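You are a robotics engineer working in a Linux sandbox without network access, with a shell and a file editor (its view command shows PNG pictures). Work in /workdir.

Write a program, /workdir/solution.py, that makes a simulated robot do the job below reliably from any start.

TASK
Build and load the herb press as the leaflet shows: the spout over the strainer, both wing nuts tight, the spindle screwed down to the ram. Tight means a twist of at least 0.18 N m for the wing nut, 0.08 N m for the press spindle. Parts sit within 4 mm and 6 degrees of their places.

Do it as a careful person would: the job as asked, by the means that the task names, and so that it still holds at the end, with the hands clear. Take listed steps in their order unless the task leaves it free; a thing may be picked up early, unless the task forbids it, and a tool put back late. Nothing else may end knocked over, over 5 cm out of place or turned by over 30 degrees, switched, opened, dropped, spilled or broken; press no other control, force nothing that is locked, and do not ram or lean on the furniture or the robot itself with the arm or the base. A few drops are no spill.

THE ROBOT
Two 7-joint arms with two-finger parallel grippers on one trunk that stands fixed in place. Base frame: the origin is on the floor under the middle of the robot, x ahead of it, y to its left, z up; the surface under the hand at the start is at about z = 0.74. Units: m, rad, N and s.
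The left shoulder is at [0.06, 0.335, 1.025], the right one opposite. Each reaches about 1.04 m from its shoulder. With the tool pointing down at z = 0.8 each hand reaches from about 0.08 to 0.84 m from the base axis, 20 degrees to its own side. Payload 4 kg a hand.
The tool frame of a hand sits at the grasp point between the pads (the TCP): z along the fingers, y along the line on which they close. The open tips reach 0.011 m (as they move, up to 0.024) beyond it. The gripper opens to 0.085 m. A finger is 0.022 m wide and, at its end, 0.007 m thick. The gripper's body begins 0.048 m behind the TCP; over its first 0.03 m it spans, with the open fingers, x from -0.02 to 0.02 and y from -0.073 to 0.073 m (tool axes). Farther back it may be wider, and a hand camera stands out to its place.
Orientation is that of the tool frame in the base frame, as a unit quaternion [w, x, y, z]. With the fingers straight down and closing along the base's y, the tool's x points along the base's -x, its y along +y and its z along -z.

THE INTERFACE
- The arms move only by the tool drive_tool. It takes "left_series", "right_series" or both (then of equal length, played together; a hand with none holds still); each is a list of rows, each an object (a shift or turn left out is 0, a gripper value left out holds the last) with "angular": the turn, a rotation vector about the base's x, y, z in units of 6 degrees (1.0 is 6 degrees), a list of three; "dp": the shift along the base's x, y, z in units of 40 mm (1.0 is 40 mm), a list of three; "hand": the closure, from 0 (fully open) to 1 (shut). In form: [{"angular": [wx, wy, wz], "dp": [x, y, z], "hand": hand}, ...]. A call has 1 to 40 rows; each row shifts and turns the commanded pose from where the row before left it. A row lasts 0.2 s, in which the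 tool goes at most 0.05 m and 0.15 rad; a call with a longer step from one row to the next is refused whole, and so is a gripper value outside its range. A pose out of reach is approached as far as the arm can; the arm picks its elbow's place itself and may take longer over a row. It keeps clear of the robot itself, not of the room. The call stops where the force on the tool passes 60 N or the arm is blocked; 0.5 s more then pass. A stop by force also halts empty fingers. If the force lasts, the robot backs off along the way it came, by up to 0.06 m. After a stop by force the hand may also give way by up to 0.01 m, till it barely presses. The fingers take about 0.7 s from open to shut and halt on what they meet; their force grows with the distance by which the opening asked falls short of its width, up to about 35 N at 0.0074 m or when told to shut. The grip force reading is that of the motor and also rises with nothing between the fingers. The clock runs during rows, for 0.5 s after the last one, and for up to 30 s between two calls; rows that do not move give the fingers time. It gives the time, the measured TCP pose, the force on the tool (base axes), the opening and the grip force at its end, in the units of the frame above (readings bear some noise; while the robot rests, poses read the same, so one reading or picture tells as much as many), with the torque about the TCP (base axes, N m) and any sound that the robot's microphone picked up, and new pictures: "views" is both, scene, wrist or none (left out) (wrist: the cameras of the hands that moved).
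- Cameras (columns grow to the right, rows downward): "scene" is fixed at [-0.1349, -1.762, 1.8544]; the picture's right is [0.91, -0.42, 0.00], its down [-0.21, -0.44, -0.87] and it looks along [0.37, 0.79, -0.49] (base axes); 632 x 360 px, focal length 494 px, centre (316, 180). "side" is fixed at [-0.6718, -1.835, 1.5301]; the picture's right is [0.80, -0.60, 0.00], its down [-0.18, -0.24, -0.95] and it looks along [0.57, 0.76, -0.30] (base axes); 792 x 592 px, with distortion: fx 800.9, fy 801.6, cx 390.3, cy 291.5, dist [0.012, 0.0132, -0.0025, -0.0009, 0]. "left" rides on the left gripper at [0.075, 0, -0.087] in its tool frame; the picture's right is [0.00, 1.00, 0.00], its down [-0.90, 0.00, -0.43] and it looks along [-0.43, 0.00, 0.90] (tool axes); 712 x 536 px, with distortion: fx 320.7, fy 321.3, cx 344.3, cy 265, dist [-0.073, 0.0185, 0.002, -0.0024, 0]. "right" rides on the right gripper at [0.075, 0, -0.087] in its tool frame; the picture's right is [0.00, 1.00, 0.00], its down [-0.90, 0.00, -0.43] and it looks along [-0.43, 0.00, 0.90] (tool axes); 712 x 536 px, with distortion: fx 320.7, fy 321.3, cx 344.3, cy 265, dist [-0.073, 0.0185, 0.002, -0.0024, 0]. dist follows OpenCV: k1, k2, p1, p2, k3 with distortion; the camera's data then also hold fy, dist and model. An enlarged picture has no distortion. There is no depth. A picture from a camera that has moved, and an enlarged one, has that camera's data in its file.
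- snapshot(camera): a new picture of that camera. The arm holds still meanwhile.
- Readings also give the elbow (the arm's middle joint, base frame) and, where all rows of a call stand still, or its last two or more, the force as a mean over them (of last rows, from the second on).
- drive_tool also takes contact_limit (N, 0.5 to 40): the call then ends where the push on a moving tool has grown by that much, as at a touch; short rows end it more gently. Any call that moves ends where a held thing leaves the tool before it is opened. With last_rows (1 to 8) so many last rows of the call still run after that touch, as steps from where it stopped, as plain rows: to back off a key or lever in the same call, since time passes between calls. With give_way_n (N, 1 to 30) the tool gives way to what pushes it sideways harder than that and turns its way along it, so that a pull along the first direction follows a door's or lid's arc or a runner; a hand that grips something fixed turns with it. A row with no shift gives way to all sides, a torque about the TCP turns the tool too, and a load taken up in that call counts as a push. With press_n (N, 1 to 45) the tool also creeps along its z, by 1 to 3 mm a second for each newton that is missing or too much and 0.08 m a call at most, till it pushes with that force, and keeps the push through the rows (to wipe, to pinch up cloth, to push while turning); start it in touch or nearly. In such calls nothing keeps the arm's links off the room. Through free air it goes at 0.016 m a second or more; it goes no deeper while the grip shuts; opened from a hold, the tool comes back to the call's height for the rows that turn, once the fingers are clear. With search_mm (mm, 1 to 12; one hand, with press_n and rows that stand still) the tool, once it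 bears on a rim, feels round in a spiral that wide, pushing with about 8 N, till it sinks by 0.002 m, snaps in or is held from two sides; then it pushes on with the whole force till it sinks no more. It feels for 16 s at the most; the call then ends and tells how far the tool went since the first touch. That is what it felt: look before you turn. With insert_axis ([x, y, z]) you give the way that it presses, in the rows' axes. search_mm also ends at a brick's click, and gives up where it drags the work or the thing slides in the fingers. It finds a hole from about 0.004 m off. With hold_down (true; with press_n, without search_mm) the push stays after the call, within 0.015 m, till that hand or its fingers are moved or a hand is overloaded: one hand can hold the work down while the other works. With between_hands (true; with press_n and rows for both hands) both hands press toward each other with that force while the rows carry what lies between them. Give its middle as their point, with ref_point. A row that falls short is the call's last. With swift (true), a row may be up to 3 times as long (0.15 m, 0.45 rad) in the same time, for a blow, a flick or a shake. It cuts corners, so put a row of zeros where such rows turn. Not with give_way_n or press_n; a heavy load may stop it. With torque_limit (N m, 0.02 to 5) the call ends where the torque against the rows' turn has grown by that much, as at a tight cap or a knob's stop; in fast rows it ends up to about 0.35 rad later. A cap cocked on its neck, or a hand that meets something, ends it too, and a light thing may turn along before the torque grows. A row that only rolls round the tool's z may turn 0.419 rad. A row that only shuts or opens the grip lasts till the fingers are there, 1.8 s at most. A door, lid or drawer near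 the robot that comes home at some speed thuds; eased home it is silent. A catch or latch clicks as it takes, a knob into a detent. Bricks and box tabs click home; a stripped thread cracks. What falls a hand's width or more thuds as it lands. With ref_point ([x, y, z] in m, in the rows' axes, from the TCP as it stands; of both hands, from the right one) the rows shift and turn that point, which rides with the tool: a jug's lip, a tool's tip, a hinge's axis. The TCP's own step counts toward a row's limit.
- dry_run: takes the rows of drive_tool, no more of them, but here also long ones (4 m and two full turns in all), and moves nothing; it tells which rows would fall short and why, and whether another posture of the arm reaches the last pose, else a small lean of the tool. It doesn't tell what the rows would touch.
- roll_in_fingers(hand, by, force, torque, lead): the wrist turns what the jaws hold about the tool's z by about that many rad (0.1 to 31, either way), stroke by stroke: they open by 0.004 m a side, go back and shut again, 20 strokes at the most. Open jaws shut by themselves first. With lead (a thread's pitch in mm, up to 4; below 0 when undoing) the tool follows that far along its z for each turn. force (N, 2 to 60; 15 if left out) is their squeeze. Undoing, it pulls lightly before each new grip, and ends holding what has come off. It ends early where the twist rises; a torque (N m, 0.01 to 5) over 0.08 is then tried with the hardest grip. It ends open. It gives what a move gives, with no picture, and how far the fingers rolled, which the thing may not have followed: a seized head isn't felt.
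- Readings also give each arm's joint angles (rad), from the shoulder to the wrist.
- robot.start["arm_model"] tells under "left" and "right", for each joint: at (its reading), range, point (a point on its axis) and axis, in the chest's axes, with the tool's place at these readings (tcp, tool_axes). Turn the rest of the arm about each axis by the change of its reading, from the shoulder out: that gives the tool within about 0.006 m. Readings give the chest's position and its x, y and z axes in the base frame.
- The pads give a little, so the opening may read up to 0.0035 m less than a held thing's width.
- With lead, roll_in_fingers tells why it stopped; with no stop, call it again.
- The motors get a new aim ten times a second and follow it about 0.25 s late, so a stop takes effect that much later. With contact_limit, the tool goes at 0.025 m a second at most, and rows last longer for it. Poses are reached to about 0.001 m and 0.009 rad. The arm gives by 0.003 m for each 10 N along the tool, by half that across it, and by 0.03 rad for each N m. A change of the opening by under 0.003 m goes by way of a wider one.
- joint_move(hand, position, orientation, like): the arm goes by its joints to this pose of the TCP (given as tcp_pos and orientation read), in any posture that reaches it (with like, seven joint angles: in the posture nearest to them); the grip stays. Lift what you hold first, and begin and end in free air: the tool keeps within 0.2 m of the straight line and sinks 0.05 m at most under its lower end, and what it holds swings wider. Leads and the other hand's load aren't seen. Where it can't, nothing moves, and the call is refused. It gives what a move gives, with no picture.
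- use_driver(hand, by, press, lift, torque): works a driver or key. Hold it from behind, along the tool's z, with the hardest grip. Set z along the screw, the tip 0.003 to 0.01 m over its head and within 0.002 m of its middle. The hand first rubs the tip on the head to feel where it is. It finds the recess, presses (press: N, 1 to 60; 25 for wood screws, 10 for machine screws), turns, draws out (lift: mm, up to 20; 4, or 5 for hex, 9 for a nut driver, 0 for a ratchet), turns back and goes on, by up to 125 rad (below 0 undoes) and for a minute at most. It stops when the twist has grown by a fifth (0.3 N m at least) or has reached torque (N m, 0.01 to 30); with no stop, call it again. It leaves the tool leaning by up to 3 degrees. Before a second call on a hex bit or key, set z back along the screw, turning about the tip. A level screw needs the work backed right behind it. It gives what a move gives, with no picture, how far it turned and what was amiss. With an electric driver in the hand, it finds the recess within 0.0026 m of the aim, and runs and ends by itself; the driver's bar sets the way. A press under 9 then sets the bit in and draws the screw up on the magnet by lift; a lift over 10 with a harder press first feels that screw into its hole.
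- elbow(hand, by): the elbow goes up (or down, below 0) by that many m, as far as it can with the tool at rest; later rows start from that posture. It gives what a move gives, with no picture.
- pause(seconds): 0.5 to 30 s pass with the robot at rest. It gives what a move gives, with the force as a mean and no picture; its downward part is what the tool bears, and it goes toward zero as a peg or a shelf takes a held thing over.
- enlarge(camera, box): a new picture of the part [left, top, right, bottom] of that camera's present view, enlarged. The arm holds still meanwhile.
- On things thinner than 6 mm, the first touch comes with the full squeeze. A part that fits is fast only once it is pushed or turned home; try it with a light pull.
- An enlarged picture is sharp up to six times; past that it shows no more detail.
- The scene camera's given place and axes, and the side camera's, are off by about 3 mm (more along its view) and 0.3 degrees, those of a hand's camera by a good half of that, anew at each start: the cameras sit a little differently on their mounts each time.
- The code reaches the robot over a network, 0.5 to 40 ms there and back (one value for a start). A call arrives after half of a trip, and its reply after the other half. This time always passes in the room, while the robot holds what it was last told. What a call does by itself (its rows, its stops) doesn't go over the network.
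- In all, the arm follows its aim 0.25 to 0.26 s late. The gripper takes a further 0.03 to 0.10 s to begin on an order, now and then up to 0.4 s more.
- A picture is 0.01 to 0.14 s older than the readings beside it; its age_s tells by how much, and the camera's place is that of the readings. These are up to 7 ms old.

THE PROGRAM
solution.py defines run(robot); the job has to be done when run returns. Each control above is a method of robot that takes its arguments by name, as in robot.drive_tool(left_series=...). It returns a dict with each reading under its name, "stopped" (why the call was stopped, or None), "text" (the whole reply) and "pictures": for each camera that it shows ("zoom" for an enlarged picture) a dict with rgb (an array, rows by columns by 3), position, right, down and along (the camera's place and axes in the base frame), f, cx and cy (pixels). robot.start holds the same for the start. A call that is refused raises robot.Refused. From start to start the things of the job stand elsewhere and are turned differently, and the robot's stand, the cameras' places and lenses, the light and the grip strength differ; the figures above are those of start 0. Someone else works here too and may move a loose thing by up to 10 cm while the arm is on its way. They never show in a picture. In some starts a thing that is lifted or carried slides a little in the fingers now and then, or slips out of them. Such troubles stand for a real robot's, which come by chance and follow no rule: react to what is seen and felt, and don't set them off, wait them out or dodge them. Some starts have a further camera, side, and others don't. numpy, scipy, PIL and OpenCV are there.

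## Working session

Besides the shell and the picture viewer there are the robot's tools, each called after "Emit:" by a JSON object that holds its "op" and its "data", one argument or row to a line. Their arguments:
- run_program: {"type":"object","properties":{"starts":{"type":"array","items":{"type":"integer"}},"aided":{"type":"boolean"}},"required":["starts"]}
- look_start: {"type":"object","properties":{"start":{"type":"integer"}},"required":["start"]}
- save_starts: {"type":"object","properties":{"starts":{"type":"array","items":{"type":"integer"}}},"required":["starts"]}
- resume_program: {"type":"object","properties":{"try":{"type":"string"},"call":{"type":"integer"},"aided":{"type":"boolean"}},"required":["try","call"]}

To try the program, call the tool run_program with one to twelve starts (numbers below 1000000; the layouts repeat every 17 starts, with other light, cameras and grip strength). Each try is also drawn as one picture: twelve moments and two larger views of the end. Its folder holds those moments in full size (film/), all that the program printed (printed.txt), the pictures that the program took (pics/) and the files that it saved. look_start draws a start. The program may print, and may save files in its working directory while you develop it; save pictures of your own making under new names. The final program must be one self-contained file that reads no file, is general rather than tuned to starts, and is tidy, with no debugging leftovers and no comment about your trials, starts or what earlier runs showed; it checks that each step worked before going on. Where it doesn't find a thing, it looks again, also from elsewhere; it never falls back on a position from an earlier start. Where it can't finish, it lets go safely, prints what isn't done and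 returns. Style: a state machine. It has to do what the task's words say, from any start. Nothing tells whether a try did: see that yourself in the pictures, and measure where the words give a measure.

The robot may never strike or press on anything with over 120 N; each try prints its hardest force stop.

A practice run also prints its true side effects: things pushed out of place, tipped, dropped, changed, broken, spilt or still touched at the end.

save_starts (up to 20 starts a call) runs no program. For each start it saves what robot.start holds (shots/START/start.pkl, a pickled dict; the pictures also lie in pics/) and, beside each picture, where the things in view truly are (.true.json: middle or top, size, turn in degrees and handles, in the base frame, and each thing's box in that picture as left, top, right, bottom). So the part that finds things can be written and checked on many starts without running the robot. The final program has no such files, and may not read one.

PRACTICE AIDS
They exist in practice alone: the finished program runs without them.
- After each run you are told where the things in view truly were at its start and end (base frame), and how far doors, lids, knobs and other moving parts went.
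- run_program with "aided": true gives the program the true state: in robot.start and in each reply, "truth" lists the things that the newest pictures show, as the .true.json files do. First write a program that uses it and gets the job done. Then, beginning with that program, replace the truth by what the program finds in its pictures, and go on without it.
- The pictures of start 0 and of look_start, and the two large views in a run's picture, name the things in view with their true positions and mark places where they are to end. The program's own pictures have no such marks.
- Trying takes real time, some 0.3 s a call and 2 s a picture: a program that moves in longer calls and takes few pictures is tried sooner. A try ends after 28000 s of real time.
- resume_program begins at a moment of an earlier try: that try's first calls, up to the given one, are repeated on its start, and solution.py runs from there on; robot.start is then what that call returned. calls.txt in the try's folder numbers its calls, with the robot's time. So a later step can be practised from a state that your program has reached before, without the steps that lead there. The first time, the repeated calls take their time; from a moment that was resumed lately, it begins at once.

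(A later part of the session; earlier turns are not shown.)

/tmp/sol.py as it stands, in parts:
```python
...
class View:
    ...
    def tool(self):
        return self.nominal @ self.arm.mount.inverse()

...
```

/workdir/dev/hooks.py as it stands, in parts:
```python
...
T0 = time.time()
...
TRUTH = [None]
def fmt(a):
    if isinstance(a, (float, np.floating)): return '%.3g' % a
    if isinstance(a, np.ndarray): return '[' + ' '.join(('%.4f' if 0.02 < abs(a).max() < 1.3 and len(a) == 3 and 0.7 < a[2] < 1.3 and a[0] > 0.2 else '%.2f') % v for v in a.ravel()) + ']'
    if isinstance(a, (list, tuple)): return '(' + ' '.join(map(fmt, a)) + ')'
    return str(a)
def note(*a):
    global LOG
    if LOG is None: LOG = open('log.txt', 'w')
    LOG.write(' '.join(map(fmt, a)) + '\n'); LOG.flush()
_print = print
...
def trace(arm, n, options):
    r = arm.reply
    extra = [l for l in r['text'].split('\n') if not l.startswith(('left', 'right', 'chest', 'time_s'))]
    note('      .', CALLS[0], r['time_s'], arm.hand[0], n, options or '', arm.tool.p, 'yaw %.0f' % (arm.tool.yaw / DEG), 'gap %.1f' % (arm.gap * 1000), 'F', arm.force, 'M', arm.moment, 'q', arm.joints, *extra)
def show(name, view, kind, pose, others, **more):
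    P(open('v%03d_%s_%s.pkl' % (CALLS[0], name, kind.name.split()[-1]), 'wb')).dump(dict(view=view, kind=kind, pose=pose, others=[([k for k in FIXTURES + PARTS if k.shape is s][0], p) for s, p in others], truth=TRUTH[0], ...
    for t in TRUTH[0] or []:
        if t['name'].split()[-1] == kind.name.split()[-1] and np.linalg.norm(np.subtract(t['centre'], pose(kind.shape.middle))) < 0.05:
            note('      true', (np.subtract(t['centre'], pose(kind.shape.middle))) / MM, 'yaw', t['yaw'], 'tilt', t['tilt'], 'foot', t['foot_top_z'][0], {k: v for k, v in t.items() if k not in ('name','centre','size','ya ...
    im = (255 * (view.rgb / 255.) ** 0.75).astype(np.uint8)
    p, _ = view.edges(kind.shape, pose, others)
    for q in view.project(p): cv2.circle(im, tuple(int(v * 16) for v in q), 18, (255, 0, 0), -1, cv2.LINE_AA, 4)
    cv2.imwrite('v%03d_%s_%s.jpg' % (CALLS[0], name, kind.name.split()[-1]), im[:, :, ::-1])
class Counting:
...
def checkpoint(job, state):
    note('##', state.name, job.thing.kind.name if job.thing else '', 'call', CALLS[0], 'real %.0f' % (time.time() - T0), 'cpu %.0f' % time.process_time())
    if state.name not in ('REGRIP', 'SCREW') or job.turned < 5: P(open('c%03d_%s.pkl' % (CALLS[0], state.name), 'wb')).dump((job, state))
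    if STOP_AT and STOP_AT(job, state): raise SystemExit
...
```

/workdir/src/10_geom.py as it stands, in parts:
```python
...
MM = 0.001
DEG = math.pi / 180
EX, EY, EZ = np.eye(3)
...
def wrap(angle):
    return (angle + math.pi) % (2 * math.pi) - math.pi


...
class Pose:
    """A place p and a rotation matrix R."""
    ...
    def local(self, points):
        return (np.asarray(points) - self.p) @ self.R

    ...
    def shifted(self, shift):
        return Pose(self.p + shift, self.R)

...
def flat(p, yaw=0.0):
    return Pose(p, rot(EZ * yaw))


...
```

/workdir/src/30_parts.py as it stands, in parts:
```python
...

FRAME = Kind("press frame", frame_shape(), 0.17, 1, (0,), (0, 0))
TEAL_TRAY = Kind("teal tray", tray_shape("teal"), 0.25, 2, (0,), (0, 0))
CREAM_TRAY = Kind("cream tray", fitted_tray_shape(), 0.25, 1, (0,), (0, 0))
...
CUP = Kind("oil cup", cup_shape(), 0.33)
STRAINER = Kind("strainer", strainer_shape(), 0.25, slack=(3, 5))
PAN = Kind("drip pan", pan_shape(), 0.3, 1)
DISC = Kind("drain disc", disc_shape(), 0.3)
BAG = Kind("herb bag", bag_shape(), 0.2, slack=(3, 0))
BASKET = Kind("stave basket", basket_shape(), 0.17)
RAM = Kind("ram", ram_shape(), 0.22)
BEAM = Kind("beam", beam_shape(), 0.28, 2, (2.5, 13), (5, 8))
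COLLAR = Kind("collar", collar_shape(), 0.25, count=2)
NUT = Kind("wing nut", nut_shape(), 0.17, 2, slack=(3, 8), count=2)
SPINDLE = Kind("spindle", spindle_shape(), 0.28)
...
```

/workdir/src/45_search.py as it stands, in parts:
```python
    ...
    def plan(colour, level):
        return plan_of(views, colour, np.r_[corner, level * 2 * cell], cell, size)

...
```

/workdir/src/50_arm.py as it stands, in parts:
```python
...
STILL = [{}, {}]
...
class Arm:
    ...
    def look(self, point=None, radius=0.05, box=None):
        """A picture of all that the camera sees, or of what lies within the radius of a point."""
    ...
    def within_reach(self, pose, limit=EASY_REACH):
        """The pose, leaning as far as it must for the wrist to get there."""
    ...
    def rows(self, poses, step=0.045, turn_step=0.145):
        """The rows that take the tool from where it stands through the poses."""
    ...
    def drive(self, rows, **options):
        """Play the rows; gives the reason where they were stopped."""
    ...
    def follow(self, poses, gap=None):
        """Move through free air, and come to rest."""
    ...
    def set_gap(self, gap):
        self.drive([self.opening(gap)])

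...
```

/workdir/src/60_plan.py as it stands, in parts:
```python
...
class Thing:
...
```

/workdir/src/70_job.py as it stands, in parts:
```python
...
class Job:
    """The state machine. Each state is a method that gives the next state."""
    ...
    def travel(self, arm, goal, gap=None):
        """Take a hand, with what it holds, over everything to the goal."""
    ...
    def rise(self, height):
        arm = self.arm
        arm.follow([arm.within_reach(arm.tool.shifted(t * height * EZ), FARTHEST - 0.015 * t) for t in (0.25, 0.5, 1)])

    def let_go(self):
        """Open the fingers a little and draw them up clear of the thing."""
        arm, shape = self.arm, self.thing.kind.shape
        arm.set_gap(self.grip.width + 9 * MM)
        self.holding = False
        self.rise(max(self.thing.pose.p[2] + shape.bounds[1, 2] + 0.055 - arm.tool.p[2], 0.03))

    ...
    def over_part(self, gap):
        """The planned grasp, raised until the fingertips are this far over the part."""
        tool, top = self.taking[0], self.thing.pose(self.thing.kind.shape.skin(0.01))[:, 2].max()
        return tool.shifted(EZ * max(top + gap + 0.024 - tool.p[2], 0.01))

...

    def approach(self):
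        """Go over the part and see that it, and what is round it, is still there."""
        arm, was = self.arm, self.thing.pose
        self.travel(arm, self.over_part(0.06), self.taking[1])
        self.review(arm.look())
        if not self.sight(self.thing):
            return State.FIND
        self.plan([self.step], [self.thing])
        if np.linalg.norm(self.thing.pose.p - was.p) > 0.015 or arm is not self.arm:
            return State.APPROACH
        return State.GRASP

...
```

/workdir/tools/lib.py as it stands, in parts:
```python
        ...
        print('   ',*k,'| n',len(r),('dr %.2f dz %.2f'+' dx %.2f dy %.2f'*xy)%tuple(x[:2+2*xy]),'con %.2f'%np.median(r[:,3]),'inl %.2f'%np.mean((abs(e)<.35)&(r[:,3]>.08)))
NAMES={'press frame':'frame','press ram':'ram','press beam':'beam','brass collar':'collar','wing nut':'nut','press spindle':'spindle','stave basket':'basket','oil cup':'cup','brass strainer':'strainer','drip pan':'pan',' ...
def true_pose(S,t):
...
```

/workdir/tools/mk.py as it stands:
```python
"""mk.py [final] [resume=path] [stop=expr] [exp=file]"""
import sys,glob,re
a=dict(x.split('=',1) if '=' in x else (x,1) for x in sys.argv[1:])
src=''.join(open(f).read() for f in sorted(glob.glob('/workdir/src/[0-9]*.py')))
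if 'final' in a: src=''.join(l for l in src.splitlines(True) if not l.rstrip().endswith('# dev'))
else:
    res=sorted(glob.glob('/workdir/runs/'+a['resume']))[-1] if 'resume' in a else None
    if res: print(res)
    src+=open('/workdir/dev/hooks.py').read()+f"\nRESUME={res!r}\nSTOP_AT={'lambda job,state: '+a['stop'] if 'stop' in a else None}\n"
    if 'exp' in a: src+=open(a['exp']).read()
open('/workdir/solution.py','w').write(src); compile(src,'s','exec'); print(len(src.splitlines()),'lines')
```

View /workdir/view/sheet.png

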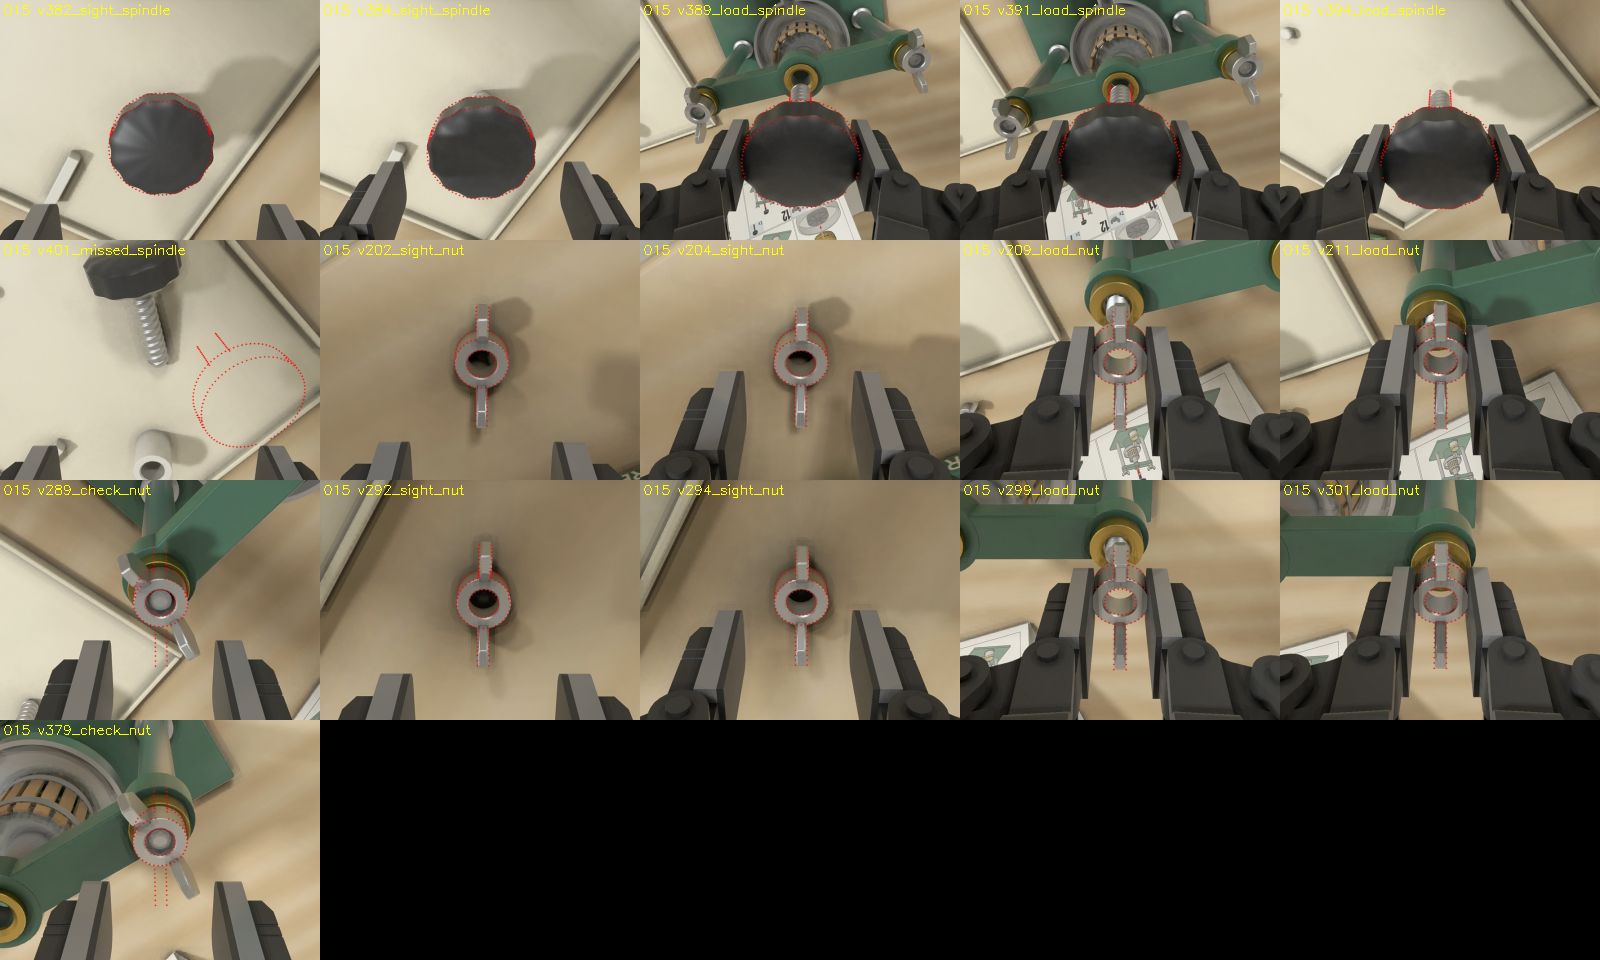

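```bash
cd /workdir; cat > dev/probe.py <<'E'

def run(robot):
    raw = robot; robot = Counting(robot); job = Job(robot)
    TRUTH[0] = raw.start['truth'] if isinstance(raw.start['truth'], list) else raw.start['truth']['things']
    names = {'press frame':FRAME,'press ram':RAM,'press beam':BEAM,'brass collar':COLLAR,'wing nut':NUT,'press spindle':SPINDLE,'stave basket':BASKET,'oil cup':CUP,'brass strainer':STRAINER,'drip pan':PAN,'drain disc':DISC,'herb bag':BAG,'teal parts tray':TEAL_TRAY,'cream parts tray':CREAM_TRAY}
    def tp(t):
        k = names[t['name']]; pose = flat([*t['centre'][:2], t['foot_top_z'][0]], t['yaw'] * DEG)
        return pose.shifted(pose.R[:, 1] * .013) if k is PAN else pose
    tr = {}
    for t in TRUTH[0]:
        if t['name'] in names:
            th = Thing(names[t['name']], tp(t)); job.things.append(th); tr[th] = t
    job.frame = [t for t in job.things if t.kind is FRAME][0]
    def update(tag):
        for th in job.things:
            c = [t for t in TRUTH[0] if names.get(t['name']) is th.kind and not any(o is not th and tr[o]['centre'] == t['centre'] for o in job.things)]
            if not c: continue
            t = min(c, key=lambda t: np.linalg.norm(np.subtract(t['centre'], tr[th]['centre'])))
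            if job.holding and th is job.thing:
                note('  held', tag, job.arm.reply['time_s'], job.arm.tool.local(t['centre']) / MM, 'tilt', t['tilt'], 'yaw', round(wrap(t['yaw'] * DEG - job.arm.tool.yaw) / DEG), 'gap %.1f' % (job.arm.gap / MM), 'foot', t['foot_top_z'][0])
            elif np.linalg.norm(np.subtract(t['centre'], tr[th]['centre'])) > 0.0025:
                if th is not job.thing or tag != 'released': _print('MOVED', tag, th.kind.name, tr[th]['centre'], t['centre'], t['yaw'], t['tilt'])
                th.pose = tp(t)
            tr[th] = t
    import random; random.seed(int(job.frame.pose.p[0] * 1e4))
    count = 0
    for kind in (CUP, RAM, SPINDLE, COLLAR, NUT, BASKET, DISC, STRAINER):
        c = [t for t in job.things if t.kind is kind and tr[t]['tilt'] < 2 and t.pose.p[0] < 0.68]
        if not c or count >= 6: continue
        try:
            job.plan([s for s in job.steps if s.kind is kind][:1], c)
            arm = job.arm; note('##', kind.name); count += 1
            for _ in range(2):
                was = job.thing.pose
                job.travel(job.arm, job.over_part(0.02), job.taking[1]); update('approach')
                if job.thing.pose is was: break
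                job.plan([job.step], [job.thing])
            arm = job.arm; tool = job.taking[0]
            arm.drive(arm.rows([tool], 10 * MM) + STILL); arm.set_gap(job.grip.width - 10 * MM); job.holding = True; update('closed')
            ref = job.arm.tool.local(tr[job.thing]['centre'])
            try:
                arm.follow([arm.within_reach(tool.shifted(0.06 * EZ))]); update('lifted')
                job.travel(arm, Pose([*job.frame.pose.p[:2], 0.95 + tool.p[2] - 0.74], tool.R)); update('carried')
                job.travel(arm, tool.shifted(0.03 * EZ)); update('back')
                off = job.arm.tool.local(tr[job.thing]['centre']) - ref
                if np.linalg.norm(off) > 1.6 * MM: _print('SLID', kind.name, fmt(off / MM), tr[job.thing]['tilt']); arm.look(arm.tool.p, 0.06)
                arm.drive(arm.rows([tool], 5 * MM), contact_limit=4)
            except Setback as e:
                _print('SETBACK', kind.name, e); update('lost'); robot.pause(seconds=2); update('lost'); t = tr[job.thing]; _print('  lies', t['centre'], t['tilt'], t['foot_top_z'], 'tool', arm.tool.p, 'from', tool.p, arm.reply['text'][-200:])
                job.holding = False; job.thing.pose = tp(t); job.rise(0.05); continue
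            job.let_go(); update('released')
        except Setback as e:
            _print('setback', kind.name, e); job.holding = False
    _print('lifts', count, 'real %.0f' % (time.time() - T0))
E
python tools/mk.py exp=dev/probe.py
```

```text
1928 lines
```

Emit:
{"op": "run_program", "data": {
  "starts": [17,18],
  "aided": true
}}

```text
start 17: the program crashed; ended at 64 s after 26 calls; force stops 0; side effects: press collar2 is still touched; picture: runs/016_start17/film.png
truly, at the start (base frame, m): press frame middle [0.586, -0.058, 0.833], turned -91.0 degrees; oil cup middle [0.436, 0.11, 0.755], turned 43.0 degrees; brass strainer middle [0.652, 0.179, 0.754], turned -75.0 degrees; drip pan middle [0.607, 0.312, 0.757], turned -75.0 degrees; drain disc middle [0.556, 0.105, 0.745], turned -118.0 degrees; herb bag middle [0.407, -0.028, 0.752], turned -29.0 degrees; stave basket middle [0.776, 0.021, 0.767], turned 66.0 degrees; press ram middle [0.729, -0.233, 0.761], turned -94.0 degrees; press beam middle [0.607, -0.364, 0.761], turned -88.0 degrees; brass collar middle [0.635, -0.418, 0.749], turned -167.0 degrees; brass collar middle [0.408, -0.118, 0.744], turned -99.0 degrees; wing nut middle [0.45, -0.194, 0.75], turned -126.0 degrees; wing nut middle [0.61, -0.227, 0.752], turned -58.0 degrees; press spindle middle [0.571, -0.551, 0.779], turned -100.0 degrees; cream parts tray middle [0.545, -0.365, 0.76], turned -90.0 degrees; teal parts tray middle [0.545, 0.275, 0.746], turned -90.0 degrees
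truly, at the end (base frame, m): press frame middle [0.586, -0.058, 0.833], turned -91.0 degrees; oil cup middle [0.433, 0.108, 0.755], turned 44.0 degrees; brass strainer middle [0.652, 0.179, 0.754], turned -75.0 degrees; drip pan middle [0.607, 0.312, 0.757], turned -75.0 degrees; drain disc middle [0.556, 0.105, 0.745], turned -118.0 degrees; herb bag middle [0.407, -0.028, 0.752], turned -29.0 degrees; stave basket middle [0.776, 0.021, 0.767], turned 66.0 degrees; press ram middle [0.729, -0.233, 0.761], turned -94.0 degrees; press beam middle [0.607, -0.364, 0.761], turned -88.0 degrees; brass collar middle [0.405, -0.118, 0.774], turned -112.0 degrees; wing nut middle [0.45, -0.194, 0.75], turned -126.0 degrees; wing nut middle [0.61, -0.227, 0.752], turned -58.0 degrees; press spindle middle [0.573, -0.552, 0.779], turned -100.0 degrees; cream parts tray middle [0.545, -0.365, 0.76], turned -90.0 degrees; teal parts tray middle [0.545, 0.275, 0.746], turned -90.0 degrees
SLID collar [-1.36 -0.56 1.85] 1
Traceback (most recent call last):
  File "solution.py", line 1920, in run
    if np.linalg.norm(off) > 1.6 * MM: _print('SLID', kind.name, fmt(off / MM), tr[job.thing]['tilt']); arm.look(arm.tool.p, 0.06)
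                                                                                                        ~~~~~~~~^^^^^^^^^^^^^^^^^^
  File "solution.py", line 920, in look
    x, y, depth = (self.tool @ self.mount).local(point)
                   ~~~~~~~~~~^~~~~~~~~~~~
  File "solution.py", line 58, in __matmul__
    return Pose(self.p + self.R @ other.p, self.R @ other.R)
                                  ^^^^^^^
AttributeError: 'NoneType' object has no attribute 'p'

start 18: the program ran to its end; ended at 131 s after 60 calls; force stops 0; side effects: none; picture: runs/016_start18/film.png
truly, at the start (base frame, m): press frame middle [0.424, -0.017, 0.833], turned -12.0 degrees; oil cup middle [0.632, 0.14, 0.755], turned 171.0 degrees; brass strainer middle [0.739, 0.205, 0.749], turned 59.0 degrees; drip pan middle [0.505, 0.349, 0.757], turned 14.0 degrees; drain disc middle [0.4, 0.169, 0.745], turned 114.0 degrees; herb bag middle [0.529, 0.556, 0.752], turned 92.0 degrees; stave basket middle [0.604, -0.238, 0.772], turned 165.0 degrees; press ram middle [0.47, -0.18, 0.766], turned -79.0 degrees; press beam middle [0.495, -0.345, 0.767], turned 0.0 degrees; brass collar middle [0.643, 0.051, 0.744], turned -168.0 degrees; brass collar middle [0.62, -0.105, 0.744], turned -47.0 degrees; wing nut middle [0.603, -0.008, 0.75], turned -39.0 degrees; wing nut middle [0.448, -0.299, 0.755], turned 18.0 degrees; press spindle middle [0.51, -0.452, 0.779], turned -95.0 degrees; cream parts tray middle [0.495, -0.265, 0.76], turned -90.0 degrees; teal parts tray middle [0.495, 0.355, 0.746], turned -90.0 degrees
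truly, at the end (base frame, m): press frame middle [0.424, -0.017, 0.833], turned -12.0 degrees; oil cup middle [0.63, 0.14, 0.755], turned 171.0 degrees; brass strainer middle [0.739, 0.205, 0.749], turned 59.0 degrees; drip pan middle [0.505, 0.349, 0.757], turned 14.0 degrees; drain disc middle [0.4, 0.169, 0.745], turned 114.0 degrees; herb bag middle [0.529, 0.556, 0.752], turned 92.0 degrees; stave basket middle [0.605, -0.24, 0.772], turned 165.0 degrees; press ram middle [0.468, -0.18, 0.766], turned -80.0 degrees; press beam middle [0.495, -0.345, 0.767], turned 0.0 degrees; brass collar middle [0.643, 0.051, 0.744], turned -168.0 degrees; brass collar middle [0.619, -0.106, 0.744], turned -47.0 degrees; wing nut middle [0.604, -0.008, 0.75], turned -39.0 degrees; wing nut middle [0.448, -0.299, 0.755], turned 18.0 degrees; press spindle middle [0.511, -0.451, 0.779], turned -95.0 degrees; cream parts tray middle [0.495, -0.265, 0.76], turned -90.0 degrees; press leaflet middle [0.856, -0.158, 0.873], turned -105.0 degrees
lifts 6 real 154
```

```bash
cd /workdir; grep -v '^      \.\|^plan' runs/016_start17/log.txt | head -24 | cut -c1-150
```

```text
## oil cup
  held closed 10.5 [1.42 0.31 16.90] tilt 0 yaw 16 gap 45.8 foot 0.74
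  held lifted 11.9 [1.40 0.27 17.00] tilt 0 yaw 16 gap 45.8 foot 0.801
  held carried 14.8 [0.96 0.02 17.00] tilt 0 yaw 15 gap 45.8 foot 0.953
  held back 17.9 [0.76 -0.09 17.30] tilt 0 yaw 16 gap 45.8 foot 0.77
## spindle
  held closed 32.4 [-0.52 0.71 34.70] tilt 1 yaw 15 gap 51.5 foot 0.739
  held lifted 33.8 [-0.62 1.16 34.90] tilt 2 yaw 14 gap 51.5 foot 0.798
  held carried 38.4 [-0.56 0.68 34.40] tilt 2 yaw 15 gap 51.5 foot 0.949
  held back 43.1 [-0.92 0.48 34.61] tilt 2 yaw 14 gap 51.5 foot 0.768
## collar
  held closed 56.6 [-1.23 0.31 22.03] tilt 0 yaw 15 gap 23.1 foot 0.74
  held lifted 58 [-2.18 0.26 24.27] tilt 1 yaw 14 gap 23.1 foot 0.799
  held carried 60.8 [-1.89 -0.34 23.42] tilt 2 yaw 14 gap 23.1 foot 0.948
  held back 63.5 [-2.58 -0.25 23.88] tilt 1 yaw 2 gap 22.5 foot 0.769
```

```bash
cd /workdir && wc -l src/*.py dev/hooks.py dev/probe.py tools/*.py && cat src/10_geom.py src/20_shapes.py
```

```text
    97 src/10_geom.py
   190 src/20_shapes.py
   187 src/30_parts.py
   207 src/40_view.py
   197 src/45_search.py
   181 src/50_arm.py
   191 src/60_plan.py
   535 src/70_job.py
    86 dev/hooks.py
    54 dev/probe.py
    11 tools/ed.py
    76 tools/lib.py
    11 tools/mk.py
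    11 tools/sheet.py
    16 tools/truth.py
    35 tools/vt.py
  2085 total
import math
from contextlib import suppress
from dataclasses import dataclass, field
from enum import Enum, auto
from functools import cached_property, lru_cache
from itertools import islice, product

import cv2
import numpy as np
from scipy.spatial.transform import Rotation

MM = 0.001
DEG = math.pi / 180
EX, EY, EZ = np.eye(3)
DOWN = np.diag([-1.0, 1.0, -1.0])
TABLE = 0.74


# ---------------------------------------------------------------- geometry

def unit(v):
    v = np.asarray(v, float)
    return v / np.maximum(np.linalg.norm(v, axis=-1, keepdims=True), 1e-12)


def rot(vector):
    return Rotation.from_rotvec(vector).as_matrix()


def rotvec(matrix):
    return Rotation.from_matrix(matrix).as_rotvec()


def wrap(angle):
    return (angle + math.pi) % (2 * math.pi) - math.pi


def angle_between(a, b):
    return math.acos(np.clip(unit(a) @ unit(b), -1, 1))


def swing(a, b):
    """The shortest rotation that takes direction a to direction b."""
    axis = np.cross(a, b)
    if np.linalg.norm(axis) < 1e-9:
        axis = np.cross(a, EX if abs(a[0]) < 0.9 else EY)
    return rot(unit(axis) * angle_between(a, b))


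class Pose:
    """A place p and a rotation matrix R."""

    def __init__(self, p=(0, 0, 0), R=None):
        self.p = np.array(p, float)
        self.R = np.eye(3) if R is None else np.array(R, float)

    def __matmul__(self, other):
        return Pose(self.p + self.R @ other.p, self.R @ other.R)

    def __call__(self, points):
        return np.asarray(points) @ self.R.T + self.p

    def local(self, points):
        return (np.asarray(points) - self.p) @ self.R

    def inverse(self):
        return Pose(-self.p @ self.R, self.R.T)

    def shifted(self, shift):
        return Pose(self.p + shift, self.R)

    def turned(self, vector, about=None):
        about = self.p if about is None else about
        turn = rot(vector)
        return Pose(about + turn @ (self.p - about), turn @ self.R)

    @property
    def axis(self):
        return self.R[:, 2]

    @property
    def yaw(self):
        """The heading of the y axis, counted from the base's y."""
        return math.atan2(-self.R[0, 1], self.R[1, 1])


def flat(p, yaw=0.0):
    return Pose(p, rot(EZ * yaw))


def upright(pose):
    return Pose(pose.p, swing(pose.axis, EZ) @ pose.R)


def mean_pose(poses):
    turns = Rotation.from_matrix([pose.R for pose in poses])
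    return Pose(np.mean([pose.p for pose in poses], axis=0), turns.mean().as_matrix())


# ---------------------------------------------------------------- shapes

class Shape:
    """Solids, sharp edges and coloured patches of a thing. They are given in mm and kept in m."""

    def __init__(self, step=2.0):
        self.step = step
        self.tubes, self.boxes, self.sides, self.shoulders = [], [], [], []
        self.edge_points, self.edge_tangents = np.zeros((0, 3)), np.zeros((0, 3))
        self.patches = {}

    def tube(self, outer, inner, z0, z1, x=0, y=0):
        self.tubes.append(np.array([outer, inner, z0, z1, x, y]) * MM)
        return self

    def box(self, x0, x1, y0, y1, z0, z1):
        self.boxes.append(np.array([[x0, y0, z0], [x1, y1, z1]]) * MM)
        return self

    def edges(self, points, tangents):
        self.edge_points = np.vstack([self.edge_points, points * MM])
        self.edge_tangents = np.vstack([self.edge_tangents, unit(tangents)])
        return self

    def around(self, r, start=0, end=360):
        count = max(6, int(max(24, 2 * math.pi * r / self.step) * (end - start) / 360))
        a = (start + (np.arange(count) + 0.5) / count * (end - start)) * DEG
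        return np.c_[np.cos(a), np.sin(a), 0 * a]

    def along(self, p, q):
        p, q = np.array(p, float), np.array(q, float)
        count = max(3, int(np.linalg.norm(q - p) / self.step))
        return p + (np.arange(count)[:, None] + 0.5) / count * (q - p)

    def circle(self, r, z, x=0, y=0, start=0, end=360):
        u = self.around(r, start, end)
        return self.edges(r * u + [x, y, z], np.cross(EZ, u))

    def line(self, *corners):
        for p, q in zip(corners, corners[1:]):
            points = self.along(p, q)
            self.edges(points, np.tile(np.subtract(q, p), (len(points), 1)))
        return self

    def side(self, r, z0, z1, x=0, y=0):
        """A cylinder's wall, whose outline depends on where it is seen from."""
        self.sides.append((r * MM, self.along([x, y, z0], [x, y, z1]) * MM))
        return self

    def shoulder(self, r, z, rounding):
        """A rounded upper rim, which shows an edge on its far side only."""
        outward = self.around(r)
        self.shoulders.append((outward, ((r - rounding) * outward + (z - rounding) * EZ) * MM, rounding * MM))
        return self

    def patch(self, colour, points):
        self.patches[colour] = np.vstack([self.patches.get(colour, points[:0]), points * MM])
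        return self

    def ring(self, colour, r, z, x=0, y=0):
        return self.patch(colour, r * self.around(r / 2) + [x, y, z])

    def stripe(self, colour, p, q):
        return self.patch(colour, self.along(p, q)[::2])

    def border(self, colour, x, y, z):
        corners = [(-x, -y, z), (x, -y, z), (x, y, z), (-x, y, z), (-x, -y, z)]
        return self.patch(colour, np.vstack([self.along(p, q)[::4] for p, q in zip(corners, corners[1:])]))

    def distance(self, points, stretch=1, filled=False):
        """Signed distance of points, in the shape's own frame, from its solids.

        Heights count stretch times. With filled, all that lies under a solid counts as solid too.
        """
        x, y, z = np.moveaxis(points, -1, 0)
        best = np.full(x.shape, np.inf)
        for outer, inner, z0, z1, cx, cy in self.tubes:
            r = np.hypot(x - cx, y - cy)
            a = np.maximum(r - outer, inner - r) if inner else r - outer
            b = stretch * np.maximum(z0 - filled - z, z - z1)
            best = np.minimum(best, np.where((a > 0) & (b > 0), np.hypot(a, b), np.maximum(a, b)))
        for low, high in self.boxes:
            a, b = np.maximum(low[0] - x, x - high[0]), np.maximum(low[1] - y, y - high[1])
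            c = stretch * np.maximum(low[2] - filled - z, z - high[2])
            outside = np.sqrt(np.maximum(a, 0) ** 2 + np.maximum(b, 0) ** 2 + np.maximum(c, 0) ** 2)
            best = np.minimum(best, np.where(outside > 0, outside, np.maximum(a, np.maximum(b, c))))
        return best

    def blocks(self, points, eye, grow):
        """Which of the lines from the points to the eye pass through the solids, made wider by grow."""
        ways = (eye - points + 1e-9)[:, None]
        starts = points[:, None] + 1 * MM * unit(ways)
        hit = np.zeros(len(points), bool)
        if self.boxes:
            low, high = np.moveaxis(self.boxes, 1, 0) + np.outer([-1, 1], [grow, grow, -0.5 * MM])[:, None]
            a, b = (low - starts) / ways, (high - starts) / ways
            hit |= (np.maximum(np.minimum(a, b).max(2), 0) < np.minimum(np.maximum(a, b).min(2), 0.9)).any(1)
        if self.tubes:
            outer, inner, z0, z1, x, y = np.transpose(self.tubes)
            a, b = ((z - starts[..., 2]) / ways[..., 2] for z in (z0 + 0.5 * MM, z1 - 0.5 * MM))
            first, last = np.maximum(np.minimum(a, b), 0), np.minimum(np.maximum(a, b), 0.9)
            x, y, u, v = starts[..., 0] - x, starts[..., 1] - y, ways[..., 0], ways[..., 1]
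            nearest = np.clip(-(x * u + y * v) / (u * u + v * v), first, last)
            r_first, r_near, r_last = (np.hypot(x + t * u, y + t * v) for t in (first, nearest, last))
            hit |= ((first < last) & (r_near < outer + grow) & (np.maximum(r_first, r_last) > inner - grow)).any(1)
        return hit

    def outline(self, eye):
        """Points and tangents of all the edges, as seen from a point in the shape's frame."""
        points, tangents = [self.edge_points], [self.edge_tangents]
        for r, middles in self.sides:
            to_eye = (eye - middles[0]) * [1, 1, 0]
            cos = r / max(np.linalg.norm(to_eye), 1e-9)
            if cos < 0.6:
                u = unit(to_eye)
                for sign in (1, -1):
                    points.append(middles + r * (cos * u + sign * math.sqrt(1 - cos ** 2) * np.cross(EZ, u)))
                    tangents.append(np.tile(EZ, (len(middles), 1)))
        for outward, middles, rounding in self.shoulders:
            normals = unit(np.cross(np.cross(EZ, outward), eye - middles))
            points.append((middles + rounding * normals)[normals[:, 2] > 0.1])
            tangents.append(np.cross(EZ, outward)[normals[:, 2] > 0.1])
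        return np.vstack(points), np.vstack(tangents)

    @cached_property
    def bounds(self):
        corners = [[[x - r, y - r, z0], [x + r, y + r, z1]] for r, _, z0, z1, x, y in self.tubes]
        corners = np.vstack(corners + self.boxes)
        return np.array([corners.min(0), corners.max(0)])

    @cached_property
    def middle(self):
        return self.bounds.mean(0)

    @cached_property
    def radius(self):
        return np.linalg.norm(self.bounds[1] - self.middle)

    @lru_cache(64)
    def skin(self, step):
        """Points all over the solids' surfaces."""
        def span(a, b):
            return np.linspace(a, b, max(2, math.ceil((b - a) / step) + 1))
        points = []
        for outer, inner, z0, z1, x, y in self.tubes:
            for r in span(inner, outer):
                a = span(0, 2 * math.pi * max(r, 2 * step))[:-1] / max(r, 2 * step)
                for z in span(z0, z1) if r == outer else (z0, z1):
                    points.append(np.c_[x + r * np.cos(a), y + r * np.sin(a), z + 0 * a])
        for low, high in self.boxes:
            grid = np.stack(np.meshgrid(*map(span, low, high)), -1).reshape(-1, 3)
            points.append(grid[((grid == low) | (grid == high)).any(1)])
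        return np.vstack(points)


def fingertip(gap):
    """How far the fingertips reach beyond the TCP at this opening: the fingers swing on links."""
    return math.sqrt(0.05715 ** 2 - (gap / 2 - 0.0058) ** 2) - 0.0328


@lru_cache(64)
def gripper_shape(gap):
    tip, half = fingertip(gap) / MM, gap / 2 / MM
    s = Shape().box(-20, 20, -28, 28, -100, -46).tube(40, 0, -300, -97)
    s.box(-54, -27, -19, 19, -121, -77).box(62, 100, -16, 16, -118, -80).box(30, 82, -46, 46, -162, -138)
    for sign in (1, -1):
        for x, y0, y1, z0, z1 in (
                (11, half, half + 7, tip - 38, tip),
                (11, half + 7, half + 13.5, tip - 38, tip - 5.5),
                (16, half + 1, half + 22, tip - 52, tip - 35),
                (12, half + 18, half + 33, tip - 58, tip - 42),
                (19, half / 2 + 2, half / 2 + 24, tip - 70, tip - 50),
                (8, 40, 63 + half * 0.28, -95, tip - 58 - (42.5 - half) * 0.25)):
            s.box(-x, x, *sorted((sign * y0, sign * y1)), z0, z1)
    return s


def finger_outline(gap):
    """The fingers' edges as the hand's camera sees them."""
    tip, half = fingertip(gap) / MM, gap / 2 / MM
    s = Shape(1)
    for sign in (1, -1):
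        inner, outer = sign * half, sign * (half + 7)
        s.line((-10.5, inner, tip - 5), (-10.5, inner, tip - 15)).line((-6, inner, tip), (6, inner, tip))
        s.line((10.3, inner + sign, tip - 1.7), (10.3, outer - sign, tip - 1.7))
        s.line((11, outer, tip - 4), (11, outer, tip - 9))
        s.line((11, inner + 2 * sign, tip - 5), (11, inner + 2 * sign, tip - 25))
    return s
```

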